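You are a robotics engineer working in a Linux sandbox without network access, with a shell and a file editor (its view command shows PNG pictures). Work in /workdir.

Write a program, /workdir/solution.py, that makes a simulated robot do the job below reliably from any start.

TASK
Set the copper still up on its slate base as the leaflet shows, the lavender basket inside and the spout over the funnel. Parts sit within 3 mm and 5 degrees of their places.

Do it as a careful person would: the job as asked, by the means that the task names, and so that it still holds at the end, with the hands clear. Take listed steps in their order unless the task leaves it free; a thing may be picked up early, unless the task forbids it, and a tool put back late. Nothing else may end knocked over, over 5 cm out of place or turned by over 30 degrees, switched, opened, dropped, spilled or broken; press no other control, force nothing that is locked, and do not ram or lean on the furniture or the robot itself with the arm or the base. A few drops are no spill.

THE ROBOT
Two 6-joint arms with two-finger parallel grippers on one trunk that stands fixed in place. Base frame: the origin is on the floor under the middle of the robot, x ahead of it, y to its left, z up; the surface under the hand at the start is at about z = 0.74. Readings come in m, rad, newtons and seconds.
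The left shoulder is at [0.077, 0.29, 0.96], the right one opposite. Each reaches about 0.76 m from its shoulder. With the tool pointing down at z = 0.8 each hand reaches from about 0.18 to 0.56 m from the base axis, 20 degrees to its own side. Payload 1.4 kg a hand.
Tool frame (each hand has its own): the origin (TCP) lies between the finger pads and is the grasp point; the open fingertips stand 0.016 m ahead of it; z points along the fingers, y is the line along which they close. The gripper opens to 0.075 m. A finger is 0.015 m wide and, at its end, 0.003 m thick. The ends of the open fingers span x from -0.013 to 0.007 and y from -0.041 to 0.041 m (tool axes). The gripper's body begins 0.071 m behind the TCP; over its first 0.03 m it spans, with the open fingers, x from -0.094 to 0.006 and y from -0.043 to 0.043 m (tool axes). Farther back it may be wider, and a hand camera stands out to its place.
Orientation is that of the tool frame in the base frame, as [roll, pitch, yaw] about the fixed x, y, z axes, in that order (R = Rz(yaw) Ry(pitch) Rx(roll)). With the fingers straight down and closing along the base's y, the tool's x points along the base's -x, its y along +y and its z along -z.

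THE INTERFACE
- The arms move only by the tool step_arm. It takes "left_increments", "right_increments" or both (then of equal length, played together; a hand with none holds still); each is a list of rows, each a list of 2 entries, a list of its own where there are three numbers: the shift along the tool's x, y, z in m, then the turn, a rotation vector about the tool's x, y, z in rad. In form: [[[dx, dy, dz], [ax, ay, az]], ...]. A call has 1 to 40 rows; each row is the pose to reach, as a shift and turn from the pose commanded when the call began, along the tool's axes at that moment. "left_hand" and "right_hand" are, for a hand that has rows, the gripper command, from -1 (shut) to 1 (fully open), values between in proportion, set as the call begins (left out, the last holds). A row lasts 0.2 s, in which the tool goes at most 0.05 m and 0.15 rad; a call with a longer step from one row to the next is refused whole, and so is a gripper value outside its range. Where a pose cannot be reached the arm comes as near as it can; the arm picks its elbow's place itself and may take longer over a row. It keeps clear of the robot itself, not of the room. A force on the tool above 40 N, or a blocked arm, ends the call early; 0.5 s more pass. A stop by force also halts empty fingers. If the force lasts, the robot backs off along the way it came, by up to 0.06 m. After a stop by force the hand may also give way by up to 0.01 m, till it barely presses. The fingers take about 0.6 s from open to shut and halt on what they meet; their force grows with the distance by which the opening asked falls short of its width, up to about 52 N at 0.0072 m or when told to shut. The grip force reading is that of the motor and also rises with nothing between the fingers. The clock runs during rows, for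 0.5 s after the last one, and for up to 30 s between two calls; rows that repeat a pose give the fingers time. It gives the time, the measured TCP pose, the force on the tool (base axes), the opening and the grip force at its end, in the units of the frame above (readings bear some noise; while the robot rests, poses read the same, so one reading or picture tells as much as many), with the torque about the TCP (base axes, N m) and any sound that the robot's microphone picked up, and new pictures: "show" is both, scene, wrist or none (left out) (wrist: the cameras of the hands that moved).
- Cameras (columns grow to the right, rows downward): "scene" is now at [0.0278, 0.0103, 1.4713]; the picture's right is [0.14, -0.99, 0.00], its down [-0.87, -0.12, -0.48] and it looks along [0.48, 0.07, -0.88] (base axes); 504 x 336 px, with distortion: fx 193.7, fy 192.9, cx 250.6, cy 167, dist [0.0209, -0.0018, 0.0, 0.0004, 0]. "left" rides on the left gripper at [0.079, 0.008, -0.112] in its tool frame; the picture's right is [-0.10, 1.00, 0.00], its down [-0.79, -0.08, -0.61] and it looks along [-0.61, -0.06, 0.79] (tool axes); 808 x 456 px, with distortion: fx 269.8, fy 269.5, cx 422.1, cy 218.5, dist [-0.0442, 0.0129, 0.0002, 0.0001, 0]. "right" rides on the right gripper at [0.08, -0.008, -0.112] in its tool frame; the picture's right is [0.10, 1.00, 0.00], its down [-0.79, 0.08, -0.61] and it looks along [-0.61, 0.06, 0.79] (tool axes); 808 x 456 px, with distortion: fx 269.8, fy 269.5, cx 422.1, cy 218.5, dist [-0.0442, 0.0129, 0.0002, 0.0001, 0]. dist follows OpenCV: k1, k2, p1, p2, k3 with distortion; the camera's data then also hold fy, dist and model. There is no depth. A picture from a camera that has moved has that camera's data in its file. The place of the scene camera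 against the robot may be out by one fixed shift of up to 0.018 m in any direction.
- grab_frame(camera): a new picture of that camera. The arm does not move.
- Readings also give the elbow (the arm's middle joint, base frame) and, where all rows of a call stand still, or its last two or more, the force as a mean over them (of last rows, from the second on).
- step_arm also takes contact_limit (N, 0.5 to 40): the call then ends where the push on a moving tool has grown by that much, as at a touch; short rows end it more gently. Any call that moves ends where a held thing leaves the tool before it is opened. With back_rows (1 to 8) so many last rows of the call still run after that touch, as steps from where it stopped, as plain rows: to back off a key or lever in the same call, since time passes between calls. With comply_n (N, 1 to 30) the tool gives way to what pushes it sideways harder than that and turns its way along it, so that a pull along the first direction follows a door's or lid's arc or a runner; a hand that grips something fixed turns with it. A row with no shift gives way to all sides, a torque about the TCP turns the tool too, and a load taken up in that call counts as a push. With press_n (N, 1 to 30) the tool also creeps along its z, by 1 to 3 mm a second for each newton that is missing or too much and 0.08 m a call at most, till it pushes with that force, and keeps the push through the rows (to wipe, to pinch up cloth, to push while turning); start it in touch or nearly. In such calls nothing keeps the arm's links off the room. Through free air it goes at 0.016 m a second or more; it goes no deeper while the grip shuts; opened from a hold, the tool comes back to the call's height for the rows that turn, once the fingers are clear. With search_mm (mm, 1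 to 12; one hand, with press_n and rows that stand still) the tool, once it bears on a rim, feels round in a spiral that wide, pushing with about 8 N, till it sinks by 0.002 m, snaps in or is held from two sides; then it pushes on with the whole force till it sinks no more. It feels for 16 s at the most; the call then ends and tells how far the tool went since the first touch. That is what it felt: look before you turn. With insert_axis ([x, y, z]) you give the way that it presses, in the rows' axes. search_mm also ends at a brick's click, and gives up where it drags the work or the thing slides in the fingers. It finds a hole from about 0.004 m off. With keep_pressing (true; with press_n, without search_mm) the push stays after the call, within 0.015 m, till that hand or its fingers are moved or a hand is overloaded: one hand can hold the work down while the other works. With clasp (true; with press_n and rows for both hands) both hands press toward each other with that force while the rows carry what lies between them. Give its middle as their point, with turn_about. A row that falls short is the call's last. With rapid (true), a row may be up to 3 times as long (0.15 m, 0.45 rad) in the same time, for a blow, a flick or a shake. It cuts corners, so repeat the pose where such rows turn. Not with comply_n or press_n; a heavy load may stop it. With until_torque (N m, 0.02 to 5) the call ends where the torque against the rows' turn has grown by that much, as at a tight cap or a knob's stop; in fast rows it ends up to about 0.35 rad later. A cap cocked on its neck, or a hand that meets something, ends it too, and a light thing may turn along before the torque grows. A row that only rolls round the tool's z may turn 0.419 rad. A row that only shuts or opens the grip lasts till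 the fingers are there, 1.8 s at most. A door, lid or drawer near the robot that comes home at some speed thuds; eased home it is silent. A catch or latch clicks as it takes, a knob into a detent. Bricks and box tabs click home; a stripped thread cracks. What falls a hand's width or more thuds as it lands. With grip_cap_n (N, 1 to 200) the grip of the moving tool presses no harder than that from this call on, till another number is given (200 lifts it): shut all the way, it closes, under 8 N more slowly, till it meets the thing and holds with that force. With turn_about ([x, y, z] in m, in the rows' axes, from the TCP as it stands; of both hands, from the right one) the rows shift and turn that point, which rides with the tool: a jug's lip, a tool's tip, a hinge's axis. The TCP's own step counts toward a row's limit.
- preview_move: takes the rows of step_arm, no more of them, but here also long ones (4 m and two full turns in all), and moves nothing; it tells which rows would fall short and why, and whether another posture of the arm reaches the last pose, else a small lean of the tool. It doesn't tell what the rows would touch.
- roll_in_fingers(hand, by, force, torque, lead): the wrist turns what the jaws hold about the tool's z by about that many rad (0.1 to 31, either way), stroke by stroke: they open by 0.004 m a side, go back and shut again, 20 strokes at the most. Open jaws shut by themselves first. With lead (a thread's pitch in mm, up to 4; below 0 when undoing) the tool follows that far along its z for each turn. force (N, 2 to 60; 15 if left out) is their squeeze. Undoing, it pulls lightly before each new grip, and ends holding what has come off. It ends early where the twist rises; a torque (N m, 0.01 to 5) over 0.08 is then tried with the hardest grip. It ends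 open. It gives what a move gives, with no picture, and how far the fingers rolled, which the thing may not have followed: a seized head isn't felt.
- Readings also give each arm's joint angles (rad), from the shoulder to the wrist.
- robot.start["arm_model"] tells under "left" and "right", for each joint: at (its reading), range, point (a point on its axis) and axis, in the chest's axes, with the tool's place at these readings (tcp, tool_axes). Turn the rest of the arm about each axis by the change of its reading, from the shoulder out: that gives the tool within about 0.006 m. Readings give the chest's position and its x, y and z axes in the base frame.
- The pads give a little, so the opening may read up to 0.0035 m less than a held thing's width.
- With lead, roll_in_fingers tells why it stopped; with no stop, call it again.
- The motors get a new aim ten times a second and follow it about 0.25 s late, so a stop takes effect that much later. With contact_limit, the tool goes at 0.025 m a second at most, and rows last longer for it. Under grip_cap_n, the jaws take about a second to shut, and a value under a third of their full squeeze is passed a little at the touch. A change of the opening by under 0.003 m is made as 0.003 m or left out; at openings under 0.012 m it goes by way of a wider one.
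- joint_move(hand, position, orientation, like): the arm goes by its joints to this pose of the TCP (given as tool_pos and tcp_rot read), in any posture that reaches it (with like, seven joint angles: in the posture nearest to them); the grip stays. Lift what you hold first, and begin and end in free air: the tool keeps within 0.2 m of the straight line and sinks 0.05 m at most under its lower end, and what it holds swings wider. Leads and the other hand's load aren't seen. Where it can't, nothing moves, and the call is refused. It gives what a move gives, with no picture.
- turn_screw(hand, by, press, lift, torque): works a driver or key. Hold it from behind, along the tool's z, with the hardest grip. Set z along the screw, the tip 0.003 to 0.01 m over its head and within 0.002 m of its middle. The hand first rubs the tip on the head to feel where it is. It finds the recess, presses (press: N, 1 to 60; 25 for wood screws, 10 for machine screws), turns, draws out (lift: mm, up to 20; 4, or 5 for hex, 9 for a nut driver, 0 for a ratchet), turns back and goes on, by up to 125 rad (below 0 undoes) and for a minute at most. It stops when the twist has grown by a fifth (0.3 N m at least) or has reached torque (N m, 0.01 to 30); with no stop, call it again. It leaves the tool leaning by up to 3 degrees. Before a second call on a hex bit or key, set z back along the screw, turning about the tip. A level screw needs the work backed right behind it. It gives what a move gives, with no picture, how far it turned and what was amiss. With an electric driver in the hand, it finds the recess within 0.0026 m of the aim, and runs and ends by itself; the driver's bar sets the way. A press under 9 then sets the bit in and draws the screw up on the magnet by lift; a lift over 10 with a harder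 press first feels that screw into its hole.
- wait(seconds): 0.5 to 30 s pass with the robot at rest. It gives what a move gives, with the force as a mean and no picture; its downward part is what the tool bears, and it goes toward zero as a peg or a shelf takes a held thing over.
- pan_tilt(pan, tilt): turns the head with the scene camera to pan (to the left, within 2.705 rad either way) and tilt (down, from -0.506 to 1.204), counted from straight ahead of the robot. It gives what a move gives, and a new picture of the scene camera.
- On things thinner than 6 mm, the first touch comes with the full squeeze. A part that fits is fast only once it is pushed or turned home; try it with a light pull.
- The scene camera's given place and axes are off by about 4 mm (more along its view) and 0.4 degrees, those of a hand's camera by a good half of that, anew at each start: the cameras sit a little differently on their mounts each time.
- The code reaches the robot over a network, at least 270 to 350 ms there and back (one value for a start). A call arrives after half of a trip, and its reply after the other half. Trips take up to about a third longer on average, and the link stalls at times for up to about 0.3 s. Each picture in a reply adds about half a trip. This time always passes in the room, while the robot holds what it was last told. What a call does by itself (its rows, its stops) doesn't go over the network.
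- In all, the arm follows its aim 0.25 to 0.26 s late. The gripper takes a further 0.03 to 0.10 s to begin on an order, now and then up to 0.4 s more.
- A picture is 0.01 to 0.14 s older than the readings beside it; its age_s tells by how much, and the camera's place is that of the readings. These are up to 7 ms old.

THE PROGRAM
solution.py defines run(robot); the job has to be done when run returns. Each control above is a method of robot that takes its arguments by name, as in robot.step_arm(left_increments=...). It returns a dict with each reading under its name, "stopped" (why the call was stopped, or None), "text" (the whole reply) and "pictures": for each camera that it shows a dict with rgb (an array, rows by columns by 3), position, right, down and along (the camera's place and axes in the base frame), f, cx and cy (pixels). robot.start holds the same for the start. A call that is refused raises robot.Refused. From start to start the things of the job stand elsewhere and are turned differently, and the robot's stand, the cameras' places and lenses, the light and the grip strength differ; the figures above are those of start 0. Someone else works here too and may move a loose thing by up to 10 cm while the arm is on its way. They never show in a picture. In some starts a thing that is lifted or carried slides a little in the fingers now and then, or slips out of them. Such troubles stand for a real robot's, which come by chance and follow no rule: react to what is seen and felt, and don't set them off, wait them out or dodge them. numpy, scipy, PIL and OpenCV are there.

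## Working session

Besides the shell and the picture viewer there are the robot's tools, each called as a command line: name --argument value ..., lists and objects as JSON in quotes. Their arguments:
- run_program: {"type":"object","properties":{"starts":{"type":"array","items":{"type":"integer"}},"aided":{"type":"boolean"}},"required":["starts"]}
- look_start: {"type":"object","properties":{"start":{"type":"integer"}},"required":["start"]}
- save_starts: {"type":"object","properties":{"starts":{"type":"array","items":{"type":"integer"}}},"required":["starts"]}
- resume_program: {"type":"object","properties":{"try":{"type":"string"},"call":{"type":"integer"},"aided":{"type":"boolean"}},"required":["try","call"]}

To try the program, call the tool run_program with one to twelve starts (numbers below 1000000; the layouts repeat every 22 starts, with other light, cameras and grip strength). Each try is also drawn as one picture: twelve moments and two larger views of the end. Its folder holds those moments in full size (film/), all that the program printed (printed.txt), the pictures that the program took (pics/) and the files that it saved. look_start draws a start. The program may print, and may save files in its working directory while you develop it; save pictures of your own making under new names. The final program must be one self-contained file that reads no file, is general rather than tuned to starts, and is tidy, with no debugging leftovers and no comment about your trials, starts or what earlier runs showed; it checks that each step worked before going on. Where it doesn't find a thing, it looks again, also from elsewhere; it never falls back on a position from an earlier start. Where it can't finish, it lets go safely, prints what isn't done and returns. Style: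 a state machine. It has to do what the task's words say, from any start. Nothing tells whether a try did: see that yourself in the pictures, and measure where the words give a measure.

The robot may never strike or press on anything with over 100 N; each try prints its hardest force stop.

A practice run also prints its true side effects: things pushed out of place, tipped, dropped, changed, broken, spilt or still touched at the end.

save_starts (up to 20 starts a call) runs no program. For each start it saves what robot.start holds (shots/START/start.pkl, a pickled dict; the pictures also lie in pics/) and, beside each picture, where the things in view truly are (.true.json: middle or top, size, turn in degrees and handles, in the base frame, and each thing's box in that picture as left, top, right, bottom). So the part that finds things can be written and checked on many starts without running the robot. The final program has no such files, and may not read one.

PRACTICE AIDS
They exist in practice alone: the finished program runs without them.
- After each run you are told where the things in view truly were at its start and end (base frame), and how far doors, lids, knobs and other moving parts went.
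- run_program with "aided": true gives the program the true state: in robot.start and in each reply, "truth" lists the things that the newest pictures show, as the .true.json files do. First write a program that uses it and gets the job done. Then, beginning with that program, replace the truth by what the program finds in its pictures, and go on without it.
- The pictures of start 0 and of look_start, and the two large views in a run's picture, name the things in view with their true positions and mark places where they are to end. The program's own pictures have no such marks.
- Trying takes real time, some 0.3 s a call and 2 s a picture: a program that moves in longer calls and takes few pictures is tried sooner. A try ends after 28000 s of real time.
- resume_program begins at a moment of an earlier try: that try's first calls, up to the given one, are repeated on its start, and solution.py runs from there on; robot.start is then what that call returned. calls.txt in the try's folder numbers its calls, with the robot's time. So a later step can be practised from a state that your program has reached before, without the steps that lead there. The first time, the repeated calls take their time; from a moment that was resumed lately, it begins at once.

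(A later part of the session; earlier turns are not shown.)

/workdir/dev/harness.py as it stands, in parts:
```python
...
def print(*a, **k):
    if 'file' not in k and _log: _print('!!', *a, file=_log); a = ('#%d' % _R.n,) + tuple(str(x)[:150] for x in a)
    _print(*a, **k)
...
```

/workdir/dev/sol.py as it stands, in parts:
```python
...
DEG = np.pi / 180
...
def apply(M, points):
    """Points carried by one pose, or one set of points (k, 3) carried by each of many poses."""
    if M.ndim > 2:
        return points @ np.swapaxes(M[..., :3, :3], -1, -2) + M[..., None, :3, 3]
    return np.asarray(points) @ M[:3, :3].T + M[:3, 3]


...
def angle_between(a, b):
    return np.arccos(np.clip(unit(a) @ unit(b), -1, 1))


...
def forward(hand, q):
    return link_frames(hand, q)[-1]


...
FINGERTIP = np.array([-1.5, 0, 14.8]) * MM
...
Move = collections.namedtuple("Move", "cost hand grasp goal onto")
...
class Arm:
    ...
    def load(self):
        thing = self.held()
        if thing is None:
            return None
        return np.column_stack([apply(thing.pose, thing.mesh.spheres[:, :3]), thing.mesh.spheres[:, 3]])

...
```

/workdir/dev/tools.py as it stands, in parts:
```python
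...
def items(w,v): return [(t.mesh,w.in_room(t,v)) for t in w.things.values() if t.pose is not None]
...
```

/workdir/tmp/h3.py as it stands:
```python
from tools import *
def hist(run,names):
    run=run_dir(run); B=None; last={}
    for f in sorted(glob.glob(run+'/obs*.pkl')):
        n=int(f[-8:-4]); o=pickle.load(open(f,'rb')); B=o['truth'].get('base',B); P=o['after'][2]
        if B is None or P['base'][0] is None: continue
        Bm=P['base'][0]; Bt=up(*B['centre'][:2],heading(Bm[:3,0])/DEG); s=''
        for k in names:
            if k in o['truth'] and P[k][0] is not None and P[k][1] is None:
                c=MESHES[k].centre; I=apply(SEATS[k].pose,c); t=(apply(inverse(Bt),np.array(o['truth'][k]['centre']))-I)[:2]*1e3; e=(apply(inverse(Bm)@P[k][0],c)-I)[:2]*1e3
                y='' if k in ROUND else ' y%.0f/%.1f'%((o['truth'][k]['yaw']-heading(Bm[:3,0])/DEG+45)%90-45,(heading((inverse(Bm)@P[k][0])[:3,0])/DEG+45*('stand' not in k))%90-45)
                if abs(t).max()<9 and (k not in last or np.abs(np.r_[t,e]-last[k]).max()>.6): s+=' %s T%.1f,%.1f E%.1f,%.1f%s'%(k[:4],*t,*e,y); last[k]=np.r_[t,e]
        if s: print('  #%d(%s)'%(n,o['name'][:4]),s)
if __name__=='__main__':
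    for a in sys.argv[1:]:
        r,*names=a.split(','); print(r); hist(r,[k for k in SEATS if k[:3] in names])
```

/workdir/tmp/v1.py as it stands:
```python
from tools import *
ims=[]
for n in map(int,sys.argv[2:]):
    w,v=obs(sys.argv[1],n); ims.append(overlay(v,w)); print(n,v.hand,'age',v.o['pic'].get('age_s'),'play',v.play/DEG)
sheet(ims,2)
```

```bash
cd /workdir && ./lg 025_start65 226 250 | cut -c1-150 | head -60; ./py tmp/h3.py 025_start65,tal,pot | cut -c1-200 | tail -14; ./py -c "" 2>/dev/null; echo "from tools import *
history('025_start65',['pot'],226,250)" > tmp/q4.py; ./py tmp/q4.py | cut -c1-150
```

```text
 #226 r rows 7 [ 3 19 -27 10 4 4] F [-2 0 1] gap 40.6 miss [-3.2 -0.3 0.3] 0.1deg
 OBS #226 pot 0.77/287 d0.2 [] 0.4s
GRASP pot #226 t=541 
 #227 r rows 5 [ 2 15 -21 10 0 5] F [-4 0 0] gap 40.6 miss [-1. -0.8 -0.3] 0.2deg
 #228 r rows 2 [ 3 14 -22 11 -1 2] F [-3 -1 1] gap 40.6 miss [-0.5 -0.4 -0.4] 0.2deg
 #229 r rows 1 [ 3 13 -21 14 -1 3] F [-1 0 0] gap 22.0
LIFT pot #229 t=546 
 #230 r rows 8 [ 1 -16 -43 -18 -9 1] F [ 0 -1 -4] gap 22.0 miss [-2.5 -0.6 -2.3] 0.5deg
CARRY pot #230 t=548 
 #231 r rows 22 [ 0 -4 -11 -44 9 -1] F [ 0 0 -1] gap 22.0 miss [travel] 2.7
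 OBS #231 pot 0.81/263 d3.7 [] 0.9s
SIGHT pot #231 t=554 
 #232 l rows 21 [-1 7 -4 1 2 3] F [0 1 1] gap 40.9 miss [travel] 1.1
 OBS #232 pot 0.73/105 d0.0 [] 0.9s
 #233 l rows 21 [ -5 10 -12 5 1 -7] F [-1 -2 -1] gap 40.9 miss [travel] 1.9
LOWER pot #233 t=566 
 #234 r rows 2 [ -6 -9 -18 -38 0 -3] F [-2 -2 -2] gap 22.0 miss [-2.6 -0.9 -3.5] 0.6deg
 #235 r rows 2 [ -6 -11 -11 -52 -3 -6] F [-2 -1 -2] gap 22.0 miss [-1.6 -1.1 -1.8] 0.6deg
 #236 r rows 2 [ -6 -16 -15 -41 -3 -4] F [ 1 1 -2] gap 22.0 miss [ 0. -0.3 -1.2] 0.1deg
 #237 r rows 2 [ -6 -9 -15 -35 -5 -4] F [-1 0 -1] gap 22.0 miss [1.1 0.5 2.1] 0.5deg
 #238 r rows 2 [ -3 -6 -19 -39 3 -3] F [-2 -1 -2] gap 22.0 miss [-1.4 -1. -0.3] 0.4deg
 #239 r rows 2 [ -3 -6 -13 -43 2 -1] F [0 1 0] gap 22.0 miss [ 0.6 -0.2 1.3] 0.1deg
CENTRE pot #239 t=573 
 #240 r rows 1 [ -2 -5 -11 -46 3 -2] F [ 0 1 -1] gap 22.0
 OBS #240 pot 0.85/257 d0.1 [] 1.3s
 #241 r rows 2 [ -5 -5 -11 -46 -3 -4] F [-1 -1 -3] gap 22.0 miss [-0.4 0.4 1.1] 0.1deg
 #242 r rows 2 [ -6 -7 -8 -47 -6 -6] F [ 1 -1 -1] gap 22.0 miss [0.1 0.3 0. ] 0.2deg
SET_DOWN pot #242 t=578 
 #243 r rows 2 [ -6 -4 -11 -40 -6 -4] F [3 3 1] gap 22.0 miss [0.9 0.5 2. ] 0.4deg
RELEASE pot #243 t=579 
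 #244 r rows 1 [ -5 -4 -10 -20 -5 -4] F [-1 1 -1] gap 40.9
 #245 r rows 1 [-3 0 -6 1 -1 -3] F [1 2 0] gap 40.9
 #246 r rows 10 [ -5 -3 10 -13 -6 -8] F [1 1 0] gap 40.9 miss [-2.2 0.8 1.2] 0.4deg
 OBS #246 pot 0.77/177 d0.6 [] 0.7s
CHECK pot #246 t=584 
 SITS [-0.3 1.4 0.3] tilt 0.1 yaw -0.7
 #247 r rows 21 [ -3 10 -13 4 -2 -7] F [-2 -1 -1] gap 40.9 miss [travel] 2.3
 OBS #247 pot 0.88/172 d2.4 [] 0.9s
 #248 r rows 9 [ -3 4 -11 10 -8 -7] F [2 0 0] gap 40.9 miss [travel] 1.7
 OBS #248 pot 0.86/124 d0.0 [] 0.9s
 #249 r rows 9 [ 0 9 -14 3 3 -4] F [-1 0 -1] gap 40.9 miss [travel] 2.7
 OBS #249 pot 0.90/183 d0.1 [] 1.1s
!! pot: it does not sit in its place
RECOVER pot #249 t=598 
 #250 r rows 1 [ 1 4 -16 7 2 -1] F [-5 -3 -2] gap 40.9

025_start65
  #224(tall)  tall T1.5,0.8 E0.9,1.2 y-0/0.1
  #240(pot)  tall T0.5,0.8 E1.2,1.0 y-0/0.2
  #246(pot)  pot T-0.6,-1.0 E-0.3,1.2 y-7/-0.7
  #247(pot)  pot T-0.6,-1.0 E-0.1,-1.3 y-7/-7.7
  #258(pot)  tall T1.5,0.8 E1.4,0.8 y-0/0.1
  #276(pot)  tall T0.5,0.8 E1.0,0.7 y-0/0.2 pot T-1.7,1.0 E-0.2,0.7 y-1/0.4
226 r  | pot true [312.8 244.5  45. ] yaw 5 tilt 0 err [ 2.  -0.4  1.3] 1.5
231 r  | pot* true [ 63.1  -4.9 162. ] yaw -7 tilt 1 err [0.3 1.7 0.6] 6.8
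232 l  | pot* true [ 63.1  -4.9 161. ] yaw -7 tilt 0 err [0.3 1.6 1.6] 6.8
240 r  | pot* true [ 64.   -0.9 149. ] yaw -7 tilt 0 err [0.8 1.2 0.5] 6.9
246 r  | pot true [ 64.   -0.9 145. ] yaw -7 tilt 0 err [0.4 2.  0.3] 6.3
247 r  | pot true [ 64.   -0.9 145. ] yaw -7 tilt 0 err [ 0.5 -0.4  0.4] -0.7
248 r  | pot true [ 64.   -0.9 145. ] yaw -7 tilt 0 err [ 0.6 -0.4  0.4] -0.6
249 r  | pot true [ 64.   -0.9 145. ] yaw -7 tilt 0 err [ 0.6 -0.4  0.5] -0.7
```

```bash
cd /workdir && ./lg 025_start65 76 82 | cut -c1-150; ./lg 024_start66 58 63 | cut -c1-150; ./py tmp/v1.py 025_start65 226 231 232 240
```

```text
 #76 l rows 10 [ 6 -2 -3 17 9 8] F [ 1 0 -1] gap 18.3 miss [0.5 0.1 1. ] 0.6deg
 OBS #76 pipe 0.89/149 d2.2 [] 0.3s
CHECK pipe #76 t=218 
PLAN boiler #76 t=218 
APPROACH boiler #76 t=218 left seat cost 3.3 lean 40/40
 #77 l rows 18 [-1 6 -5 5 -1 0] F [-3 0 -1] gap 74.8 miss [travel] 0.2
 OBS #77 boile 0.81/163 d0.2 [] 0.4s
 #78 l rows 6 [ 2 5 -3 -2 7 3] F [-2 -1 0] gap 74.8 miss [0.2 0. 0.2] 0.3deg
 OBS #78 boile 0.82/213 d0.2 [] 0.3s
GRASP boiler #78 t=226 
 #79 l rows 5 [ 3 12 -10 4 7 0] F [-2 0 0] gap 74.8 miss [-0. -0.1 2. ] 0.3deg
 #80 l rows 1 [ 2 10 4 5 0 4] F [0 0 2] gap 57.7
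LIFT boiler #80 t=231 
 #81 l rows 8 [ 1 -19 -32 -25 0 0] F [ 0 0 -4] gap 57.4 miss [-5.1 -0.8 -1.1] 0.7deg
CARRY boiler #81 t=233 
 TEXT stopped in row 5 (left hand): the held thing left the tool; the commanded pose is now the measured one
 #82 l rows 19 [0 0 0 0 0 0] F [ 0 -1 0] gap 0.0
!! boiler: the left arm was halted: stopped in row 5 (left hand): the held thing left the tool; the commanded pose is now the measured one
RECOVER boiler #82 t=236 


 #58 l rows 11 [ -6 -11 3 0 -8 -7] F [1 0 0] gap 22.4 miss [ 0.8 0.7 -1.2] 0.3deg
 OBS #58 wide 0.84/382 d0.4 [] 0.8s
CHECK wide stand #58 t=183 
 SITS [0.2 0.8 0.1] tilt 0.1 yaw 89.9
PLAN boiler #58 t=183 
APPROACH boiler #58 t=183 left seat cost 2.3 lean 30/30
 #59 l rows 10 [ 1 0 1 -2 3 4] F [ 0 -1 0] gap 74.9 miss [travel] 1.0
 OBS #59 boile 0.99/163 d0.1 [] 0.4s
 #60 l rows 6 [ 3 6 -2 -8 3 0] F [-1 0 0] gap 74.9 miss [-0.8 -0.4 0.3] 0.3deg
 OBS #60 boile 1.00/210 d0.1 [] 0.4s
GRASP boiler #60 t=190 
 #61 l rows 5 [ 3 5 1 -13 4 0] F [-9 -2 0] gap 74.9 miss [-0.6 -0.4 0.3] 0.3deg
 #62 l rows 1 [ 3 15 0 11 6 1] F [-1 0 2] gap 55.8
LIFT boiler #62 t=194 
 TEXT stopped in row 7 (left hand): the held thing left the tool; the commanded pose is now the measured one
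 #63 l rows 7 [0 0 0 0 0 0] F [-1 0 0] gap 0.0
!! boiler: the left arm was halted: stopped in row 7 (left hand): the held thing left the tool; the commanded pose is now the measured one
RECOVER boiler #63 t=197 

226 right age 0.031 play [-0.12  0.02 -0.01 -0.07  0.03 -0.07]
231 right age 0.044 play [-0.01  0.05 -0.04 -0.14  0.05  0.11]
232 left age 0.037 play [ 0.04 -0.01  0.02  0.03 -0.01 -0.05]
240 right age 0.024 play [ 0.08  0.04 -0.01 -0.11  0.01  0.12]
```

View /workdir/tmp/a.png

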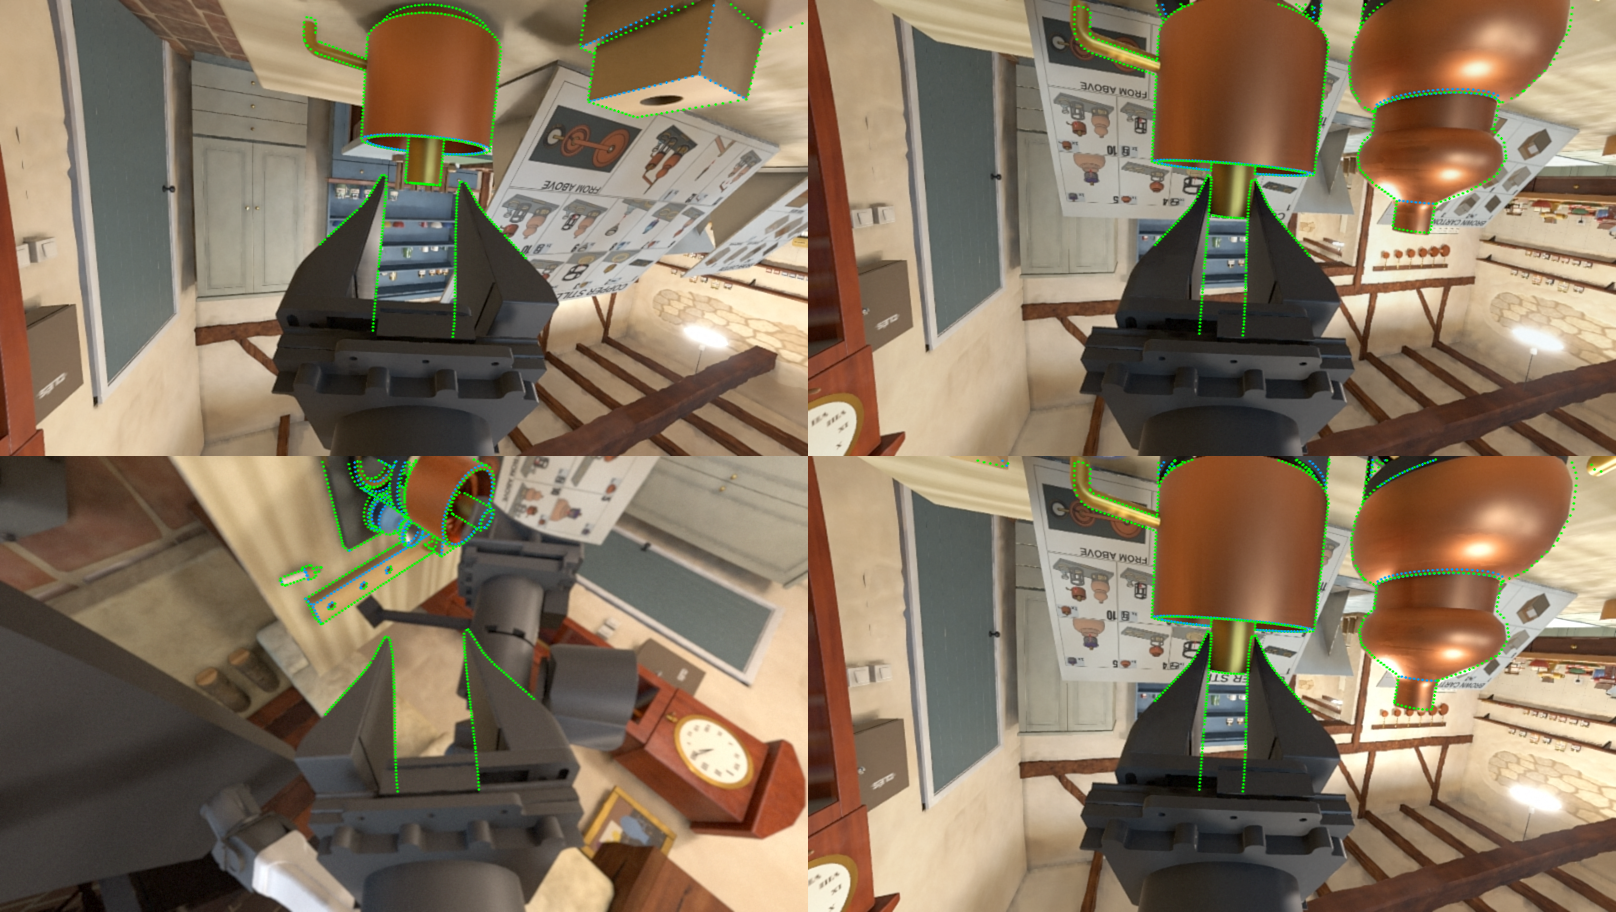

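```bash
cd /workdir && cat > tmp/q5.py <<'E'
from tools import *
D=collections.defaultdict(list)
for r in sorted(sum([glob.glob(f'runs/{p}*/') for p in sys.argv[1:]],[])):
    C={c['n']:c for c in pickle.load(open(r+'calls.pkl','rb'))}
    for f in sorted(glob.glob(r+'state*_lift.pkl')):
        s=pickle.load(open(f,'rb')); m=Move(*s['move']); name=s['job']['agenda'][0][0]; n=s['n']
        A,B=(forward(m.hand,C[k]['q']) for k in (n-1,n)); d=(apply(B,FINGERTIP)-apply(A,FINGERTIP))*1e3
        D[name].append((round(angle_between(A[:3,2],-Z)/DEG),d[2],np.linalg.norm(d[:2]),C[n]['gap']*1e3))
for k,v in D.items():
    v=np.array(v); print(k,len(v),'rise>1.5:',[(int(a),round(b,1)) for a,b,c,_ in v if abs(b)>1.5],'side max %.1f'%v[:,2].max(),'gaps',np.percentile(v[:,3],[0,25,75,100]).round(1))
E
./py tmp/q5.py 023 024 025 | sed 's/np.float64//g' | cut -c1-400; cat src/40_vision.py
```

```text
burner 25 rise>1.5: [(4, (-1.6))] side max 1.5 gaps [48.2 48.4 48.9 49. ]
wide stand 25 rise>1.5: [(1, (-2.2))] side max 2.8 gaps [3.8 5.  5.3 5.8]
boiler 28 rise>1.5: [(17, (4.5)), (30, (3.7)), (21, (4.8)), (38, (5.2)), (19, (2.9)), (10, (5.5)), (27, (6.9)), (29, (4.4)), (5, (1.6)), (22, (1.5)), (12, (3.3)), (31, (3.9)), (9, (1.6)), (39, (4.6)), (39, (3.9)), (32, (2.9)), (31, (2.5)), (19, (3.2)), (10, (3.0))] side max 7.2 gaps [55.8 56.  57.5 57.7]
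basket 25 rise>1.5: [(42, (-2.4)), (11, (-1.8))] side max 1.6 gaps [12.4 12.5 12.6 12.8]
dome 26 rise>1.5: [(27, (5.3)), (40, (4.9)), (9, (2.8)), (21, (3.2)), (38, (4.7)), (26, (5.5)), (20, (4.5)), (13, (2.5)), (20, (3.8)), (13, (4.1)), (38, (3.0)), (16, (7.3)), (10, (3.0)), (20, (2.9)), (42, (5.4)), (31, (6.1)), (39, (5.6)), (38, (3.7)), (38, (4.9)), (12, (1.7)), (23, (7.7)), (11, (2.0)), (42, (4.3)), (21, (4.8)), (13, (5.1))] side max 5.7 gaps [21.6 21.8 23.  23.2]
flask 25 rise>1.5: [] side max 1.2 gaps [42.2 42.6 42.9 43.1]
funnel 28 rise>1.5: [(8, (1.8))] side max 2.3 gaps [38.5 39.4 40.3 40.5]
tall stand 25 rise>1.5: [] side max 2.5 gaps [3.7 4.3 5.4 5.6]
pot 33 rise>1.5: [(5, (-1.7)), (9, (-1.7)), (21, (-2.3))] side max 1.5 gaps [21.8 22.  23.2 23.5]
pipe 40 rise>1.5: [(86, (-1.9))] side max 2.7 gaps [11.2 11.2 11.3 11.5]
thermometer 36 rise>1.5: [(16, (2.7))] side max 2.8 gaps [10.6 10.8 10.9 17.3]
# ---------------------------------------------------------------- pictures and the fit of outlines

BEARINGS = 8
PLANES = np.float32([[1 / 3, 1.2, 0], [1 / 3, -1.2, 1.2], [1 / 3, 0, -1.2]])  # from red, green and blue
TONE_PLANES = np.float32([[1 / 3, 1, 0], [1 / 3, -1, -1], [1 / 3, 0, 1]])


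def tool_pose(reply, hand):
    R = Rotation.from_euler("xyz", reply[hand + "_tcp_rot"]).as_matrix()
    return pose(R, reply[hand + "_tool_pos"])


def sample(image, uv, method=cv2.INTER_LINEAR):
    """The image's values at pixel places (..., 2)."""
    flat = np.asarray(uv, np.float32).reshape(-1, 2)
    padded = np.vstack([flat, np.zeros((-len(flat) % 1024 + 1024, 2), np.float32)]).reshape(-1, 1024, 2)
    values = cv2.remap(image, padded, None, method, borderMode=cv2.BORDER_REPLICATE)
    return values.reshape((-1,) + image.shape[2:])[:len(flat)].reshape(uv.shape[:-1] + image.shape[2:])


class View:
    """One picture of a hand camera, with the arm's state when it was taken."""

    def __init__(self, calibration, picture, q, gap):
        self.calibration, self.hand, self.q, self.gap = calibration, calibration.hand, q, gap
        self.rgb = picture["rgb"]
        self.focal = np.array([picture["f"], picture.get("fy", picture["f"])])
        self.middle = np.array([picture["cx"], picture["cy"]])
        self.distortion = picture.get("dist", np.zeros(5))
        self.play = np.zeros(6)
        self.update()
        self.clear = self.clear_of_gripper()
        self.distances = self.edge_distances()
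        self.soft, self.table_tones = cv2.GaussianBlur(self.rgb, (0, 0), 0.6), np.float32(0)
        self.table_tones = self.tones_of_table()

    def update(self):
        self.frames = self.calibration.frames(self.q, self.play)
        self.tool = self.frames[-1]
        self.camera = self.tool @ self.calibration.mount()
        self.eye = self.camera[:3, 3]

    def project(self, points):
        """Pixel places of points of the room, and whether they fall into the picture."""
        local = (points - self.eye) @ self.camera[:3, :3]
        xy = np.clip(local[..., :2] / np.maximum(local[..., 2:], 1e-3), -2.2, 2.2)
        k1, k2, p1, p2, k3 = self.distortion
        x, y = xy[..., 0], xy[..., 1]
        r2 = x * x + y * y
        radial = 1 + r2 * (k1 + r2 * (k2 + r2 * k3))
        u = (x * radial + 2 * p1 * x * y + p2 * (r2 + 2 * x * x)) * self.focal[0] + self.middle[0]
        v = (y * radial + p1 * (r2 + 2 * y * y) + 2 * p2 * x * y) * self.focal[1] + self.middle[1]
        rows, columns = self.rgb.shape[:2]
        inside = (local[..., 2] > 0.02) & (u > 3) & (u < columns - 4) & (v > 3) & (v < rows - 4)
        return np.stack([u, v], -1), inside

    def gripper(self):
        """The meshes of the hand's two fingers and its body, with their poses."""
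        return [(mesh, self.tool @ shift(y=side * self.gap / 2)) for side, mesh in FINGERS.items()] + [(PALM, self.tool)]

    def clear_of_gripper(self):
        """A mask of the pixels that the hand's own body and fingers leave free."""
        mask = np.ones(self.rgb.shape[:2], np.uint8)
        for mesh, M in self.gripper():
            for quad in self.project(apply(M, mesh.quads))[0]:
                cv2.fillConvexPoly(mask, quad.round().astype(np.int32), 0)
        return cv2.erode(mask, np.ones((7, 7), np.uint8))

    def tones(self, uv):
        """Brightness, redness and blueness at pixel places as logarithms, with the table top's own at zero."""
        return np.log(sample(self.soft, uv) + np.float32(8)) @ TONE_PLANES - self.table_tones

    def tones_of_table(self):
        uv, seen = self.sees(np.mgrid[0.18:0.62:0.008, -0.25:0.55:0.008, TABLE_Z:1].reshape(3, -1).T)
        table = self.tones(uv[seen] if seen.sum() > 100 else np.argwhere(self.clear.T)[::50])
        low, high = np.percentile(table[:, 0], (45, 90))
        return np.median(table[(table[:, 0] >= low) & (table[:, 0] <= high)], 0)

    def edge_distances(self):
        """One picture below the other for each bearing: quarter pixels to the nearest edge of that bearing."""
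        smooth = cv2.GaussianBlur(self.rgb @ PLANES, (0, 0), 0.8)
        du, dv = (cv2.Sobel(smooth, cv2.CV_32F, k, 1 - k) / 8 for k in (1, 0))
        uu, vv, uv = (du * du).sum(2), (dv * dv).sum(2), (du * dv).sum(2)
        bearing = np.arctan2(2 * uv, uu - vv) / 2
        strength = 1000 * np.sqrt(uu + vv) / (smooth[..., 0] + 30)
        edges = cv2.Canny(*((strength * f(bearing)).astype(np.int16) for f in (np.cos, np.sin)), 30, 55, L2gradient=True)
        edges = (edges > 0) & (self.clear > 0)
        steps = bearing / np.pi * BEARINGS
        others = [~edges | (np.abs((steps - k + BEARINGS / 2) % BEARINGS - BEARINGS / 2) > 0.9) for k in range(BEARINGS)]
        distances = [cv2.distanceTransform(mask.astype(np.uint8), cv2.DIST_L2, 3) for mask in others]
        return np.minimum(4 * np.vstack(distances), 255).astype(np.uint8)

    def distance_to_edge(self, uv, normal):
        rows = self.rgb.shape[0]
        bearing = np.round(np.arctan2(normal[:, 1], normal[:, 0]) / np.pi * BEARINGS) % BEARINGS
        places = np.stack([uv[..., 0], np.clip(uv[..., 1], 0, rows - 1) + np.float32(rows * bearing)], -1)
        return sample(self.distances, places, cv2.INTER_NEAREST) / np.float32(4)

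    def sees(self, points):
        uv, inside = self.project(points)
        return uv, inside & (sample(self.clear, uv, cv2.INTER_NEAREST) > 0)

    def edges_across(self, uv, normal, reach):
        """The strongest edges on short lines across an outline: their offsets (px) and contrasts."""
        steps = np.arange(-reach - 1, reach + 1.25, 0.5)
        tangent = normal[:, ::-1] * (1, -1)
        lines = uv[:, None] + steps[:, None] * normal[:, None]
        profile = sum(sample(self.rgb, lines + k * tangent[:, None], cv2.INTER_CUBIC) @ PLANES for k in (-1, 0, 1)) / 3
        slope = np.linalg.norm(profile[:, 3:] - profile[:, :-3], axis=2)
        a, b, c = slope[:, :-2], slope[:, 1:-1], slope[:, 2:]
        peak = (b > a) & (b >= c)
        offset = steps[1:-4] + 0.75 + peak * 0.25 * (a - c) / np.minimum(a - 2 * b + c, -1e-6)
        contrast = peak * b / ((profile[:, 4:-1, 0] + profile[:, 1:-4, 0]) / 2 + 30)
        best = np.argsort(-contrast, axis=1)[:, :4]
        return np.take_along_axis(offset, best, 1), np.take_along_axis(contrast, best, 1)


def behind_deck(eyes, points):
    """Whether the robot's own deck hides points from eyes above it."""
    ahead, down = DECK_FRONT + 8 * MM - eyes[..., 0], eyes[..., 2] - DECK_TOP
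    return (ahead > 0) & (down * (points - eyes)[..., 0] < ahead * (eyes - points)[..., 2])


def in_sight(eye, points, obstacles):
    """Which points are behind none of some meshes at their poses."""
    seen, points = ~behind_deck(eye, points), points + 2 * MM * unit(eye - points)
    for mesh, M in obstacles:
        back = inverse(M)
        seen[seen] = mesh.cast(apply(back, eye), apply(back, points[seen]))[0] > 1
    return seen


class Outline:
    """What a view should show of a mesh at a pose."""

    def __init__(self, view, mesh, M, others=(), spacing=3.0, masked=True):
        points, normal, rim, face = mesh.outline(apply(inverse(M), view.eye), spacing / view.focal[0])
        points, normal = apply(M, points), normal @ M[:3, :3].T
        uv, seen = view.sees(points) if masked else view.project(points)
        seen[seen] = in_sight(view.eye, points[seen], others)
        self.points, self.uv, self.rim, self.stuff = points[seen], uv[seen], rim[seen], mesh.stuff[face[seen]]
        normal, self.round = normal[seen], mesh.round[face[seen]]
        along = unit(np.cross(self.points - view.eye, normal))
        self.normal = unit(view.project(self.points + 1e-4 * along)[0] - self.uv)[:, ::-1] * (1, -1)
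        gain = ((view.project(self.points + 1e-4 * normal)[0] - self.uv) * self.normal).sum(1) / 1e-4
        self.normal *= np.sign(gain)[:, None]
        pull = normal * np.abs(gain)[:, None]
        facet_moment = self.round * (np.cross(self.points - M[:3, 3], pull) @ M[:3, 2])
        self.wrench = np.hstack([pull, np.cross(self.points, pull) - np.outer(facet_moment, M[:3, 2])])

    def __len__(self):
        return len(self.uv)

    def only(self, chosen):
        for field in ("points", "uv", "rim", "round", "stuff", "normal", "wrench"):
            setattr(self, field, getattr(self, field)[chosen])
        return self

    def flow(self, view):
        """How the pixels move with each part of a twist."""
        ways = [np.broadcast_to(axis, self.points.shape) for axis in (X, Y, Z)]
        ways += [np.cross(axis, self.points) for axis in (X, Y, Z)]
        return np.stack([(view.project(self.points + 1e-4 * way)[0] - self.uv) / 1e-4 for way in ways], -1)

    def match(self, view, reach):
        """For each point, the offset of the likeliest edge and a weight for it."""
        offset, contrast = view.edges_across(self.uv, self.normal, reach)
        merit = np.clip(contrast - 0.04, 0, 0.25) ** 1.5 * np.exp(-0.5 * (2.5 * offset / reach) ** 2)
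        best = merit.argmax(1)[:, None]
        offset, merit = np.take_along_axis(offset, best, 1)[:, 0], np.take_along_axis(merit, best, 1)[:, 0]
        return offset, merit / (merit + 0.008) / (1 + (3 * offset / reach) ** 2) * np.where(self.rim, 1, 0.6)


def finger_outlines(view):
    fingers = view.gripper()[:2]
    outlines = [Outline(view, *finger, [other], masked=False) for finger, other in zip(fingers, fingers[::-1])]
    return [o.only(o.rim & (apply(inverse(view.tool), o.points)[:, 2] > -44 * MM)) for o in outlines]


def twists_about(point, R=np.eye(3)):
    """Columns: shifts along, and turns about, the axes R set at a point."""
    return np.block([[R, np.cross(point, R.T).T], [np.zeros((3, 3)), R]])


class Thing:
    """A thing's pose is in the room's frame, or in the tool frame of the hand that holds it."""

    def __init__(self, name, mesh, slot):
        self.name, self.mesh, self.slot = name, mesh, slice(slot, slot + 6)
        self.pose, self.holder = None, None

    def centre(self):
        return apply(self.pose, self.mesh.centre)


class World:
    """All that is estimated, with one covariance: both arms' calibrations, the things' poses and some views' play."""

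    EDGE_NOISE = 0.5
    FREE_POINTS = 30
    DRIFT = 0.08 * MM

    def __init__(self):
        size = len(Calibration.SPREAD)
        self.arms = {hand: Calibration(hand) for hand in HANDS}
        self.arm_slot = {hand: slice(k * size, (k + 1) * size) for k, hand in enumerate(HANDS)}
        self.things = {name: Thing(name, mesh, 2 * size + 6 * k) for k, (name, mesh) in enumerate(MESHES.items())}
        self.first_covariance = np.diag(np.r_[Calibration.SPREAD, Calibration.SPREAD, np.ones(6 * len(MESHES))] ** 2)
        seats = np.r_[16:22, size + 16:size + 22]
        self.first_covariance[np.ix_(seats, seats)] += np.tile(np.diag(Calibration.TRUNK_SPREAD ** 2), (2, 2))
        self.covariance = self.first_covariance.copy()
        self.tools, self.views = {}, []
        self.steady = None  # a view whose hand holds still with its load while the other one moves

    def play_slot(self, view):
        first = len(self.first_covariance) + 6 * self.views.index(view)
        return slice(first, first + 6)

    def admit(self, view, earlier=()):
        """Makes a new view's play one of the unknowns, and drops that of all others but some earlier ones."""
        kept = [each for each in self.views if each in earlier]
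        index = np.r_[(slice(len(self.first_covariance)), *map(self.play_slot, kept))]
        self.covariance = linalg.block_diag(self.covariance[np.ix_(index, index)], np.diag(Calibration.PLAY ** 2))
        self.views = kept + [view]
        return view

    def put(self, name, M, spread, holder=None, about=(0, 0, 0)):
        """Sets a thing's pose afresh. The spread is of shifts, and of turns about a point of its mesh."""
        thing = self.things[name]
        thing.pose, thing.holder = M.copy(), holder
        self.covariance[thing.slot, :] = self.covariance[:, thing.slot] = 0
        ways = twists_about(M[:3, :3] @ about) * spread
        self.covariance[thing.slot, thing.slot] = ways @ ways.T

    def age(self):
        """Lets all estimates grow a little less sure."""
        for slot in self.arm_slot.values():
            self.covariance[slot, slot] += np.diag(np.square(0.015 * Calibration.SPREAD))
        self.jolt(self.things, self.DRIFT)

    def jolt(self, names, spread):
        """Allows for things having been pushed a little along the table."""
        for name in names:
            slot = self.things[name].slot
            self.covariance[slot, slot] += np.diag(np.square(spread * np.array([1, 1, 0.3, 2, 2, 6])))

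    def known(self):
        return [name for name, thing in self.things.items() if thing.pose is not None]

    def bearer(self, thing, view):
        """The view that tells where the hand stands that holds a thing, or None."""
        return next((each for each in (view, self.steady) if each is not None and each.hand == thing.holder), None)

    def in_room(self, thing, view=None):
        if thing.holder is None:
            return thing.pose
        bearer = self.bearer(thing, view)
        return (self.tools[thing.holder] if bearer is None else bearer.tool) @ thing.pose

    def obstacles(self, view=None, but=None):
        hand = [] if self.steady in (None, view) else self.steady.gripper()
        return hand + [(thing.mesh, self.in_room(thing, view)) for thing in self.things.values()
                       if thing.pose is not None and thing.name != but]

    def outline(self, view, name, M=None, spacing=3.0):
        thing = self.things[name]
        return Outline(view, thing.mesh, self.in_room(thing, view) if M is None else M, self.obstacles(view, name), spacing)

    def snapshot(self):
        return ({hand: arm.values.copy() for hand, arm in self.arms.items()}, self.covariance.copy(),
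                {name: (None if t.pose is None else t.pose.copy(), t.holder) for name, t in self.things.items()},
                {view: view.play.copy() for view in self.views})

    def restore(self, snapshot):
        values, covariance, poses, plays = snapshot
        self.covariance, self.views = covariance.copy(), list(plays)
        for hand in HANDS:
            self.arms[hand].values = values[hand].copy()
        for name, (M, holder) in poses.items():
            self.things[name].pose, self.things[name].holder = None if M is None else M.copy(), holder
        for view, play in plays.items():
            view.play[:] = play
            view.update()

    def motions(self, view):
        """How the tool and the camera of a view move with each unknown."""
        slot, twists = self.arm_slot[view.hand].start, joint_twists(view.frames)
        tool = np.zeros((6, len(self.covariance)))
        tool[:, slot:slot + 6], tool[:, self.play_slot(view)] = twists + view.calibration.seat_twists(), twists
        tool[:, slot + 6:slot + 10] = (twists * view.calibration.torques(view.frames))[:, 1:5]
        tool[:, slot + 16:slot + 22] = twists_about(Calibration.CHEST)
        camera = tool.copy()
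        camera[:, slot + 10:slot + 16] = twists_about(view.eye, view.camera[:3, :3])
        return tool, camera

    def search(self, views, names):
        """A coarse step for all estimates: tries many within their spread and keeps the best on the edges."""
        count = len(self.covariance)
        root, seen = np.linalg.cholesky(self.covariance), []
        for view in views:
            camera = self.motions(view)[1]
            for outline, motion in filter(None, (self.relative_motion(view, name, camera, 3) for name in names)):
                if len(outline) >= 8:
                    seen.append((view, outline, motion @ root))
        if not seen:
            return np.zeros(count)
        total = sum(len(outline) for _, outline, _ in seen)
        seen = [(view, outline.only(slice(None, None, total // 400 + 1)), motion) for view, outline, motion in seen]
        flows = [outline.flow(view) @ motion for view, outline, motion in seen]
        stacked = np.concatenate(flows).reshape(-1, count)
        power, ways = np.linalg.eigh(stacked.T @ stacked / (len(stacked) / 2))
        ways, pixels = ways[:, power > 0.3], np.sqrt(power[power > 0.3])
        if not len(pixels):
            return np.zeros(count)
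        flows = [np.float32(flow @ ways).reshape(-1, len(pixels)).T for flow in flows]
        random = np.random.default_rng(0)
        tries = random.normal(0, 1.3, (int(np.clip(20 * np.prod(np.maximum(pixels / 2, 1)), 300, 4000)), len(pixels)))
        blur = max(2.0, pixels.max() / 3)
        while True:
            score = -0.004 * (tries ** 2).sum(1)
            for (view, outline, _), flow in zip(seen, flows):
                uv = np.float32(outline.uv) + (np.float32(tries) @ flow).reshape(len(tries), -1, 2)
                near = 1 / (1 + (view.distance_to_edge(uv, outline.normal) / blur) ** 2)
                score += near @ np.where(outline.rim, 1, 0.6) / (len(stacked) / 2)
            best = tries[np.argsort(-score)[:max(5, len(tries) // 40)]]
            if blur < 1.2:
                return root @ ways @ best[0]
            blur *= 0.75
            tries = np.vstack([best, np.repeat(best, 24, 0)])
            tries[len(best):] += random.normal(0, 1, tries[len(best):].shape) * np.minimum(0.7, 0.8 * blur / pixels)

    def fit(self, views, names, reaches=(4, 3, 2, 1.5), fingers=False, search=False, moved=0.0):
        """Moves all estimates so that the named things' outlines lie on edges in the views.

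        They may begin by having moved away from the middle of their spread.
        """
        prior, moved = np.linalg.inv(self.covariance), moved + np.zeros(len(self.covariance))
        if search:
            moved += self.advance(self.search(views, names))
        for reach in reaches:
            normal, pull = prior.copy(), -prior @ moved
            for view in views:
                tool, camera = self.motions(view)
                seen = [self.relative_motion(view, name, camera, reach) for name in names]
                if fingers:
                    seen += [(outline, tool - camera) for outline in finger_outlines(view)]
                for outline, motion in filter(None, seen):
                    if len(outline) < 8:
                        continue
                    offset, weight = outline.match(view, reach)
                    weight *= min(1, self.FREE_POINTS / (weight.sum() + 1e-9)) / max(self.EDGE_NOISE, reach / 6) ** 2
                    weighted = outline.wrench.T * weight
                    normal += motion.T @ (weighted @ outline.wrench) @ motion
                    pull += motion.T @ (weighted @ offset)
            moved += self.advance(np.linalg.solve(normal, pull))
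        self.covariance = np.linalg.inv(normal)

    def relative_motion(self, view, name, camera, reach):
        """A thing's outline in a view, and how it moves against the camera with each unknown."""
        thing = self.things[name]
        bearer = self.bearer(thing, view)
        if thing.pose is None or (thing.holder is not None and bearer is None):
            return None
        M = self.in_room(thing, view)
        if not view.project(apply(M, thing.mesh.corners[::7]))[1].any():
            return None
        if thing.holder is None:
            motion = -camera
            motion[:, thing.slot] = twists_about(M[:3, 3])
        else:
            motion = self.motions(bearer)[0] - camera
            motion[:, thing.slot] = twists_about(M[:3, 3], bearer.tool[:3, :3])
        return self.outline(view, name, M, max(2.5, reach)), motion

    def advance(self, step):
        for hand in HANDS:
            self.arms[hand].values += step[self.arm_slot[hand]]
        for thing in self.things.values():
            if thing.pose is not None:
                thing.pose = nudged(thing.pose, step[thing.slot])
        for view in self.views:
            view.play += step[self.play_slot(view)]
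            view.update()
        return step

    def support(self, views, name, M=None):
        """The share of a thing's visible rim that lies on an edge, and how many rim points are visible."""
        good = total = 0
        for view in views:
            outline = self.outline(view, name, M)
            if len(outline):
                offset, contrast = view.edges_across(outline.uv, outline.normal, 2)
                good += (((np.abs(offset) < 1.0) & (contrast > 0.07)).any(1) & outline.rim).sum()
                total += outline.rim.sum()
        return good / max(total, 1), total
```

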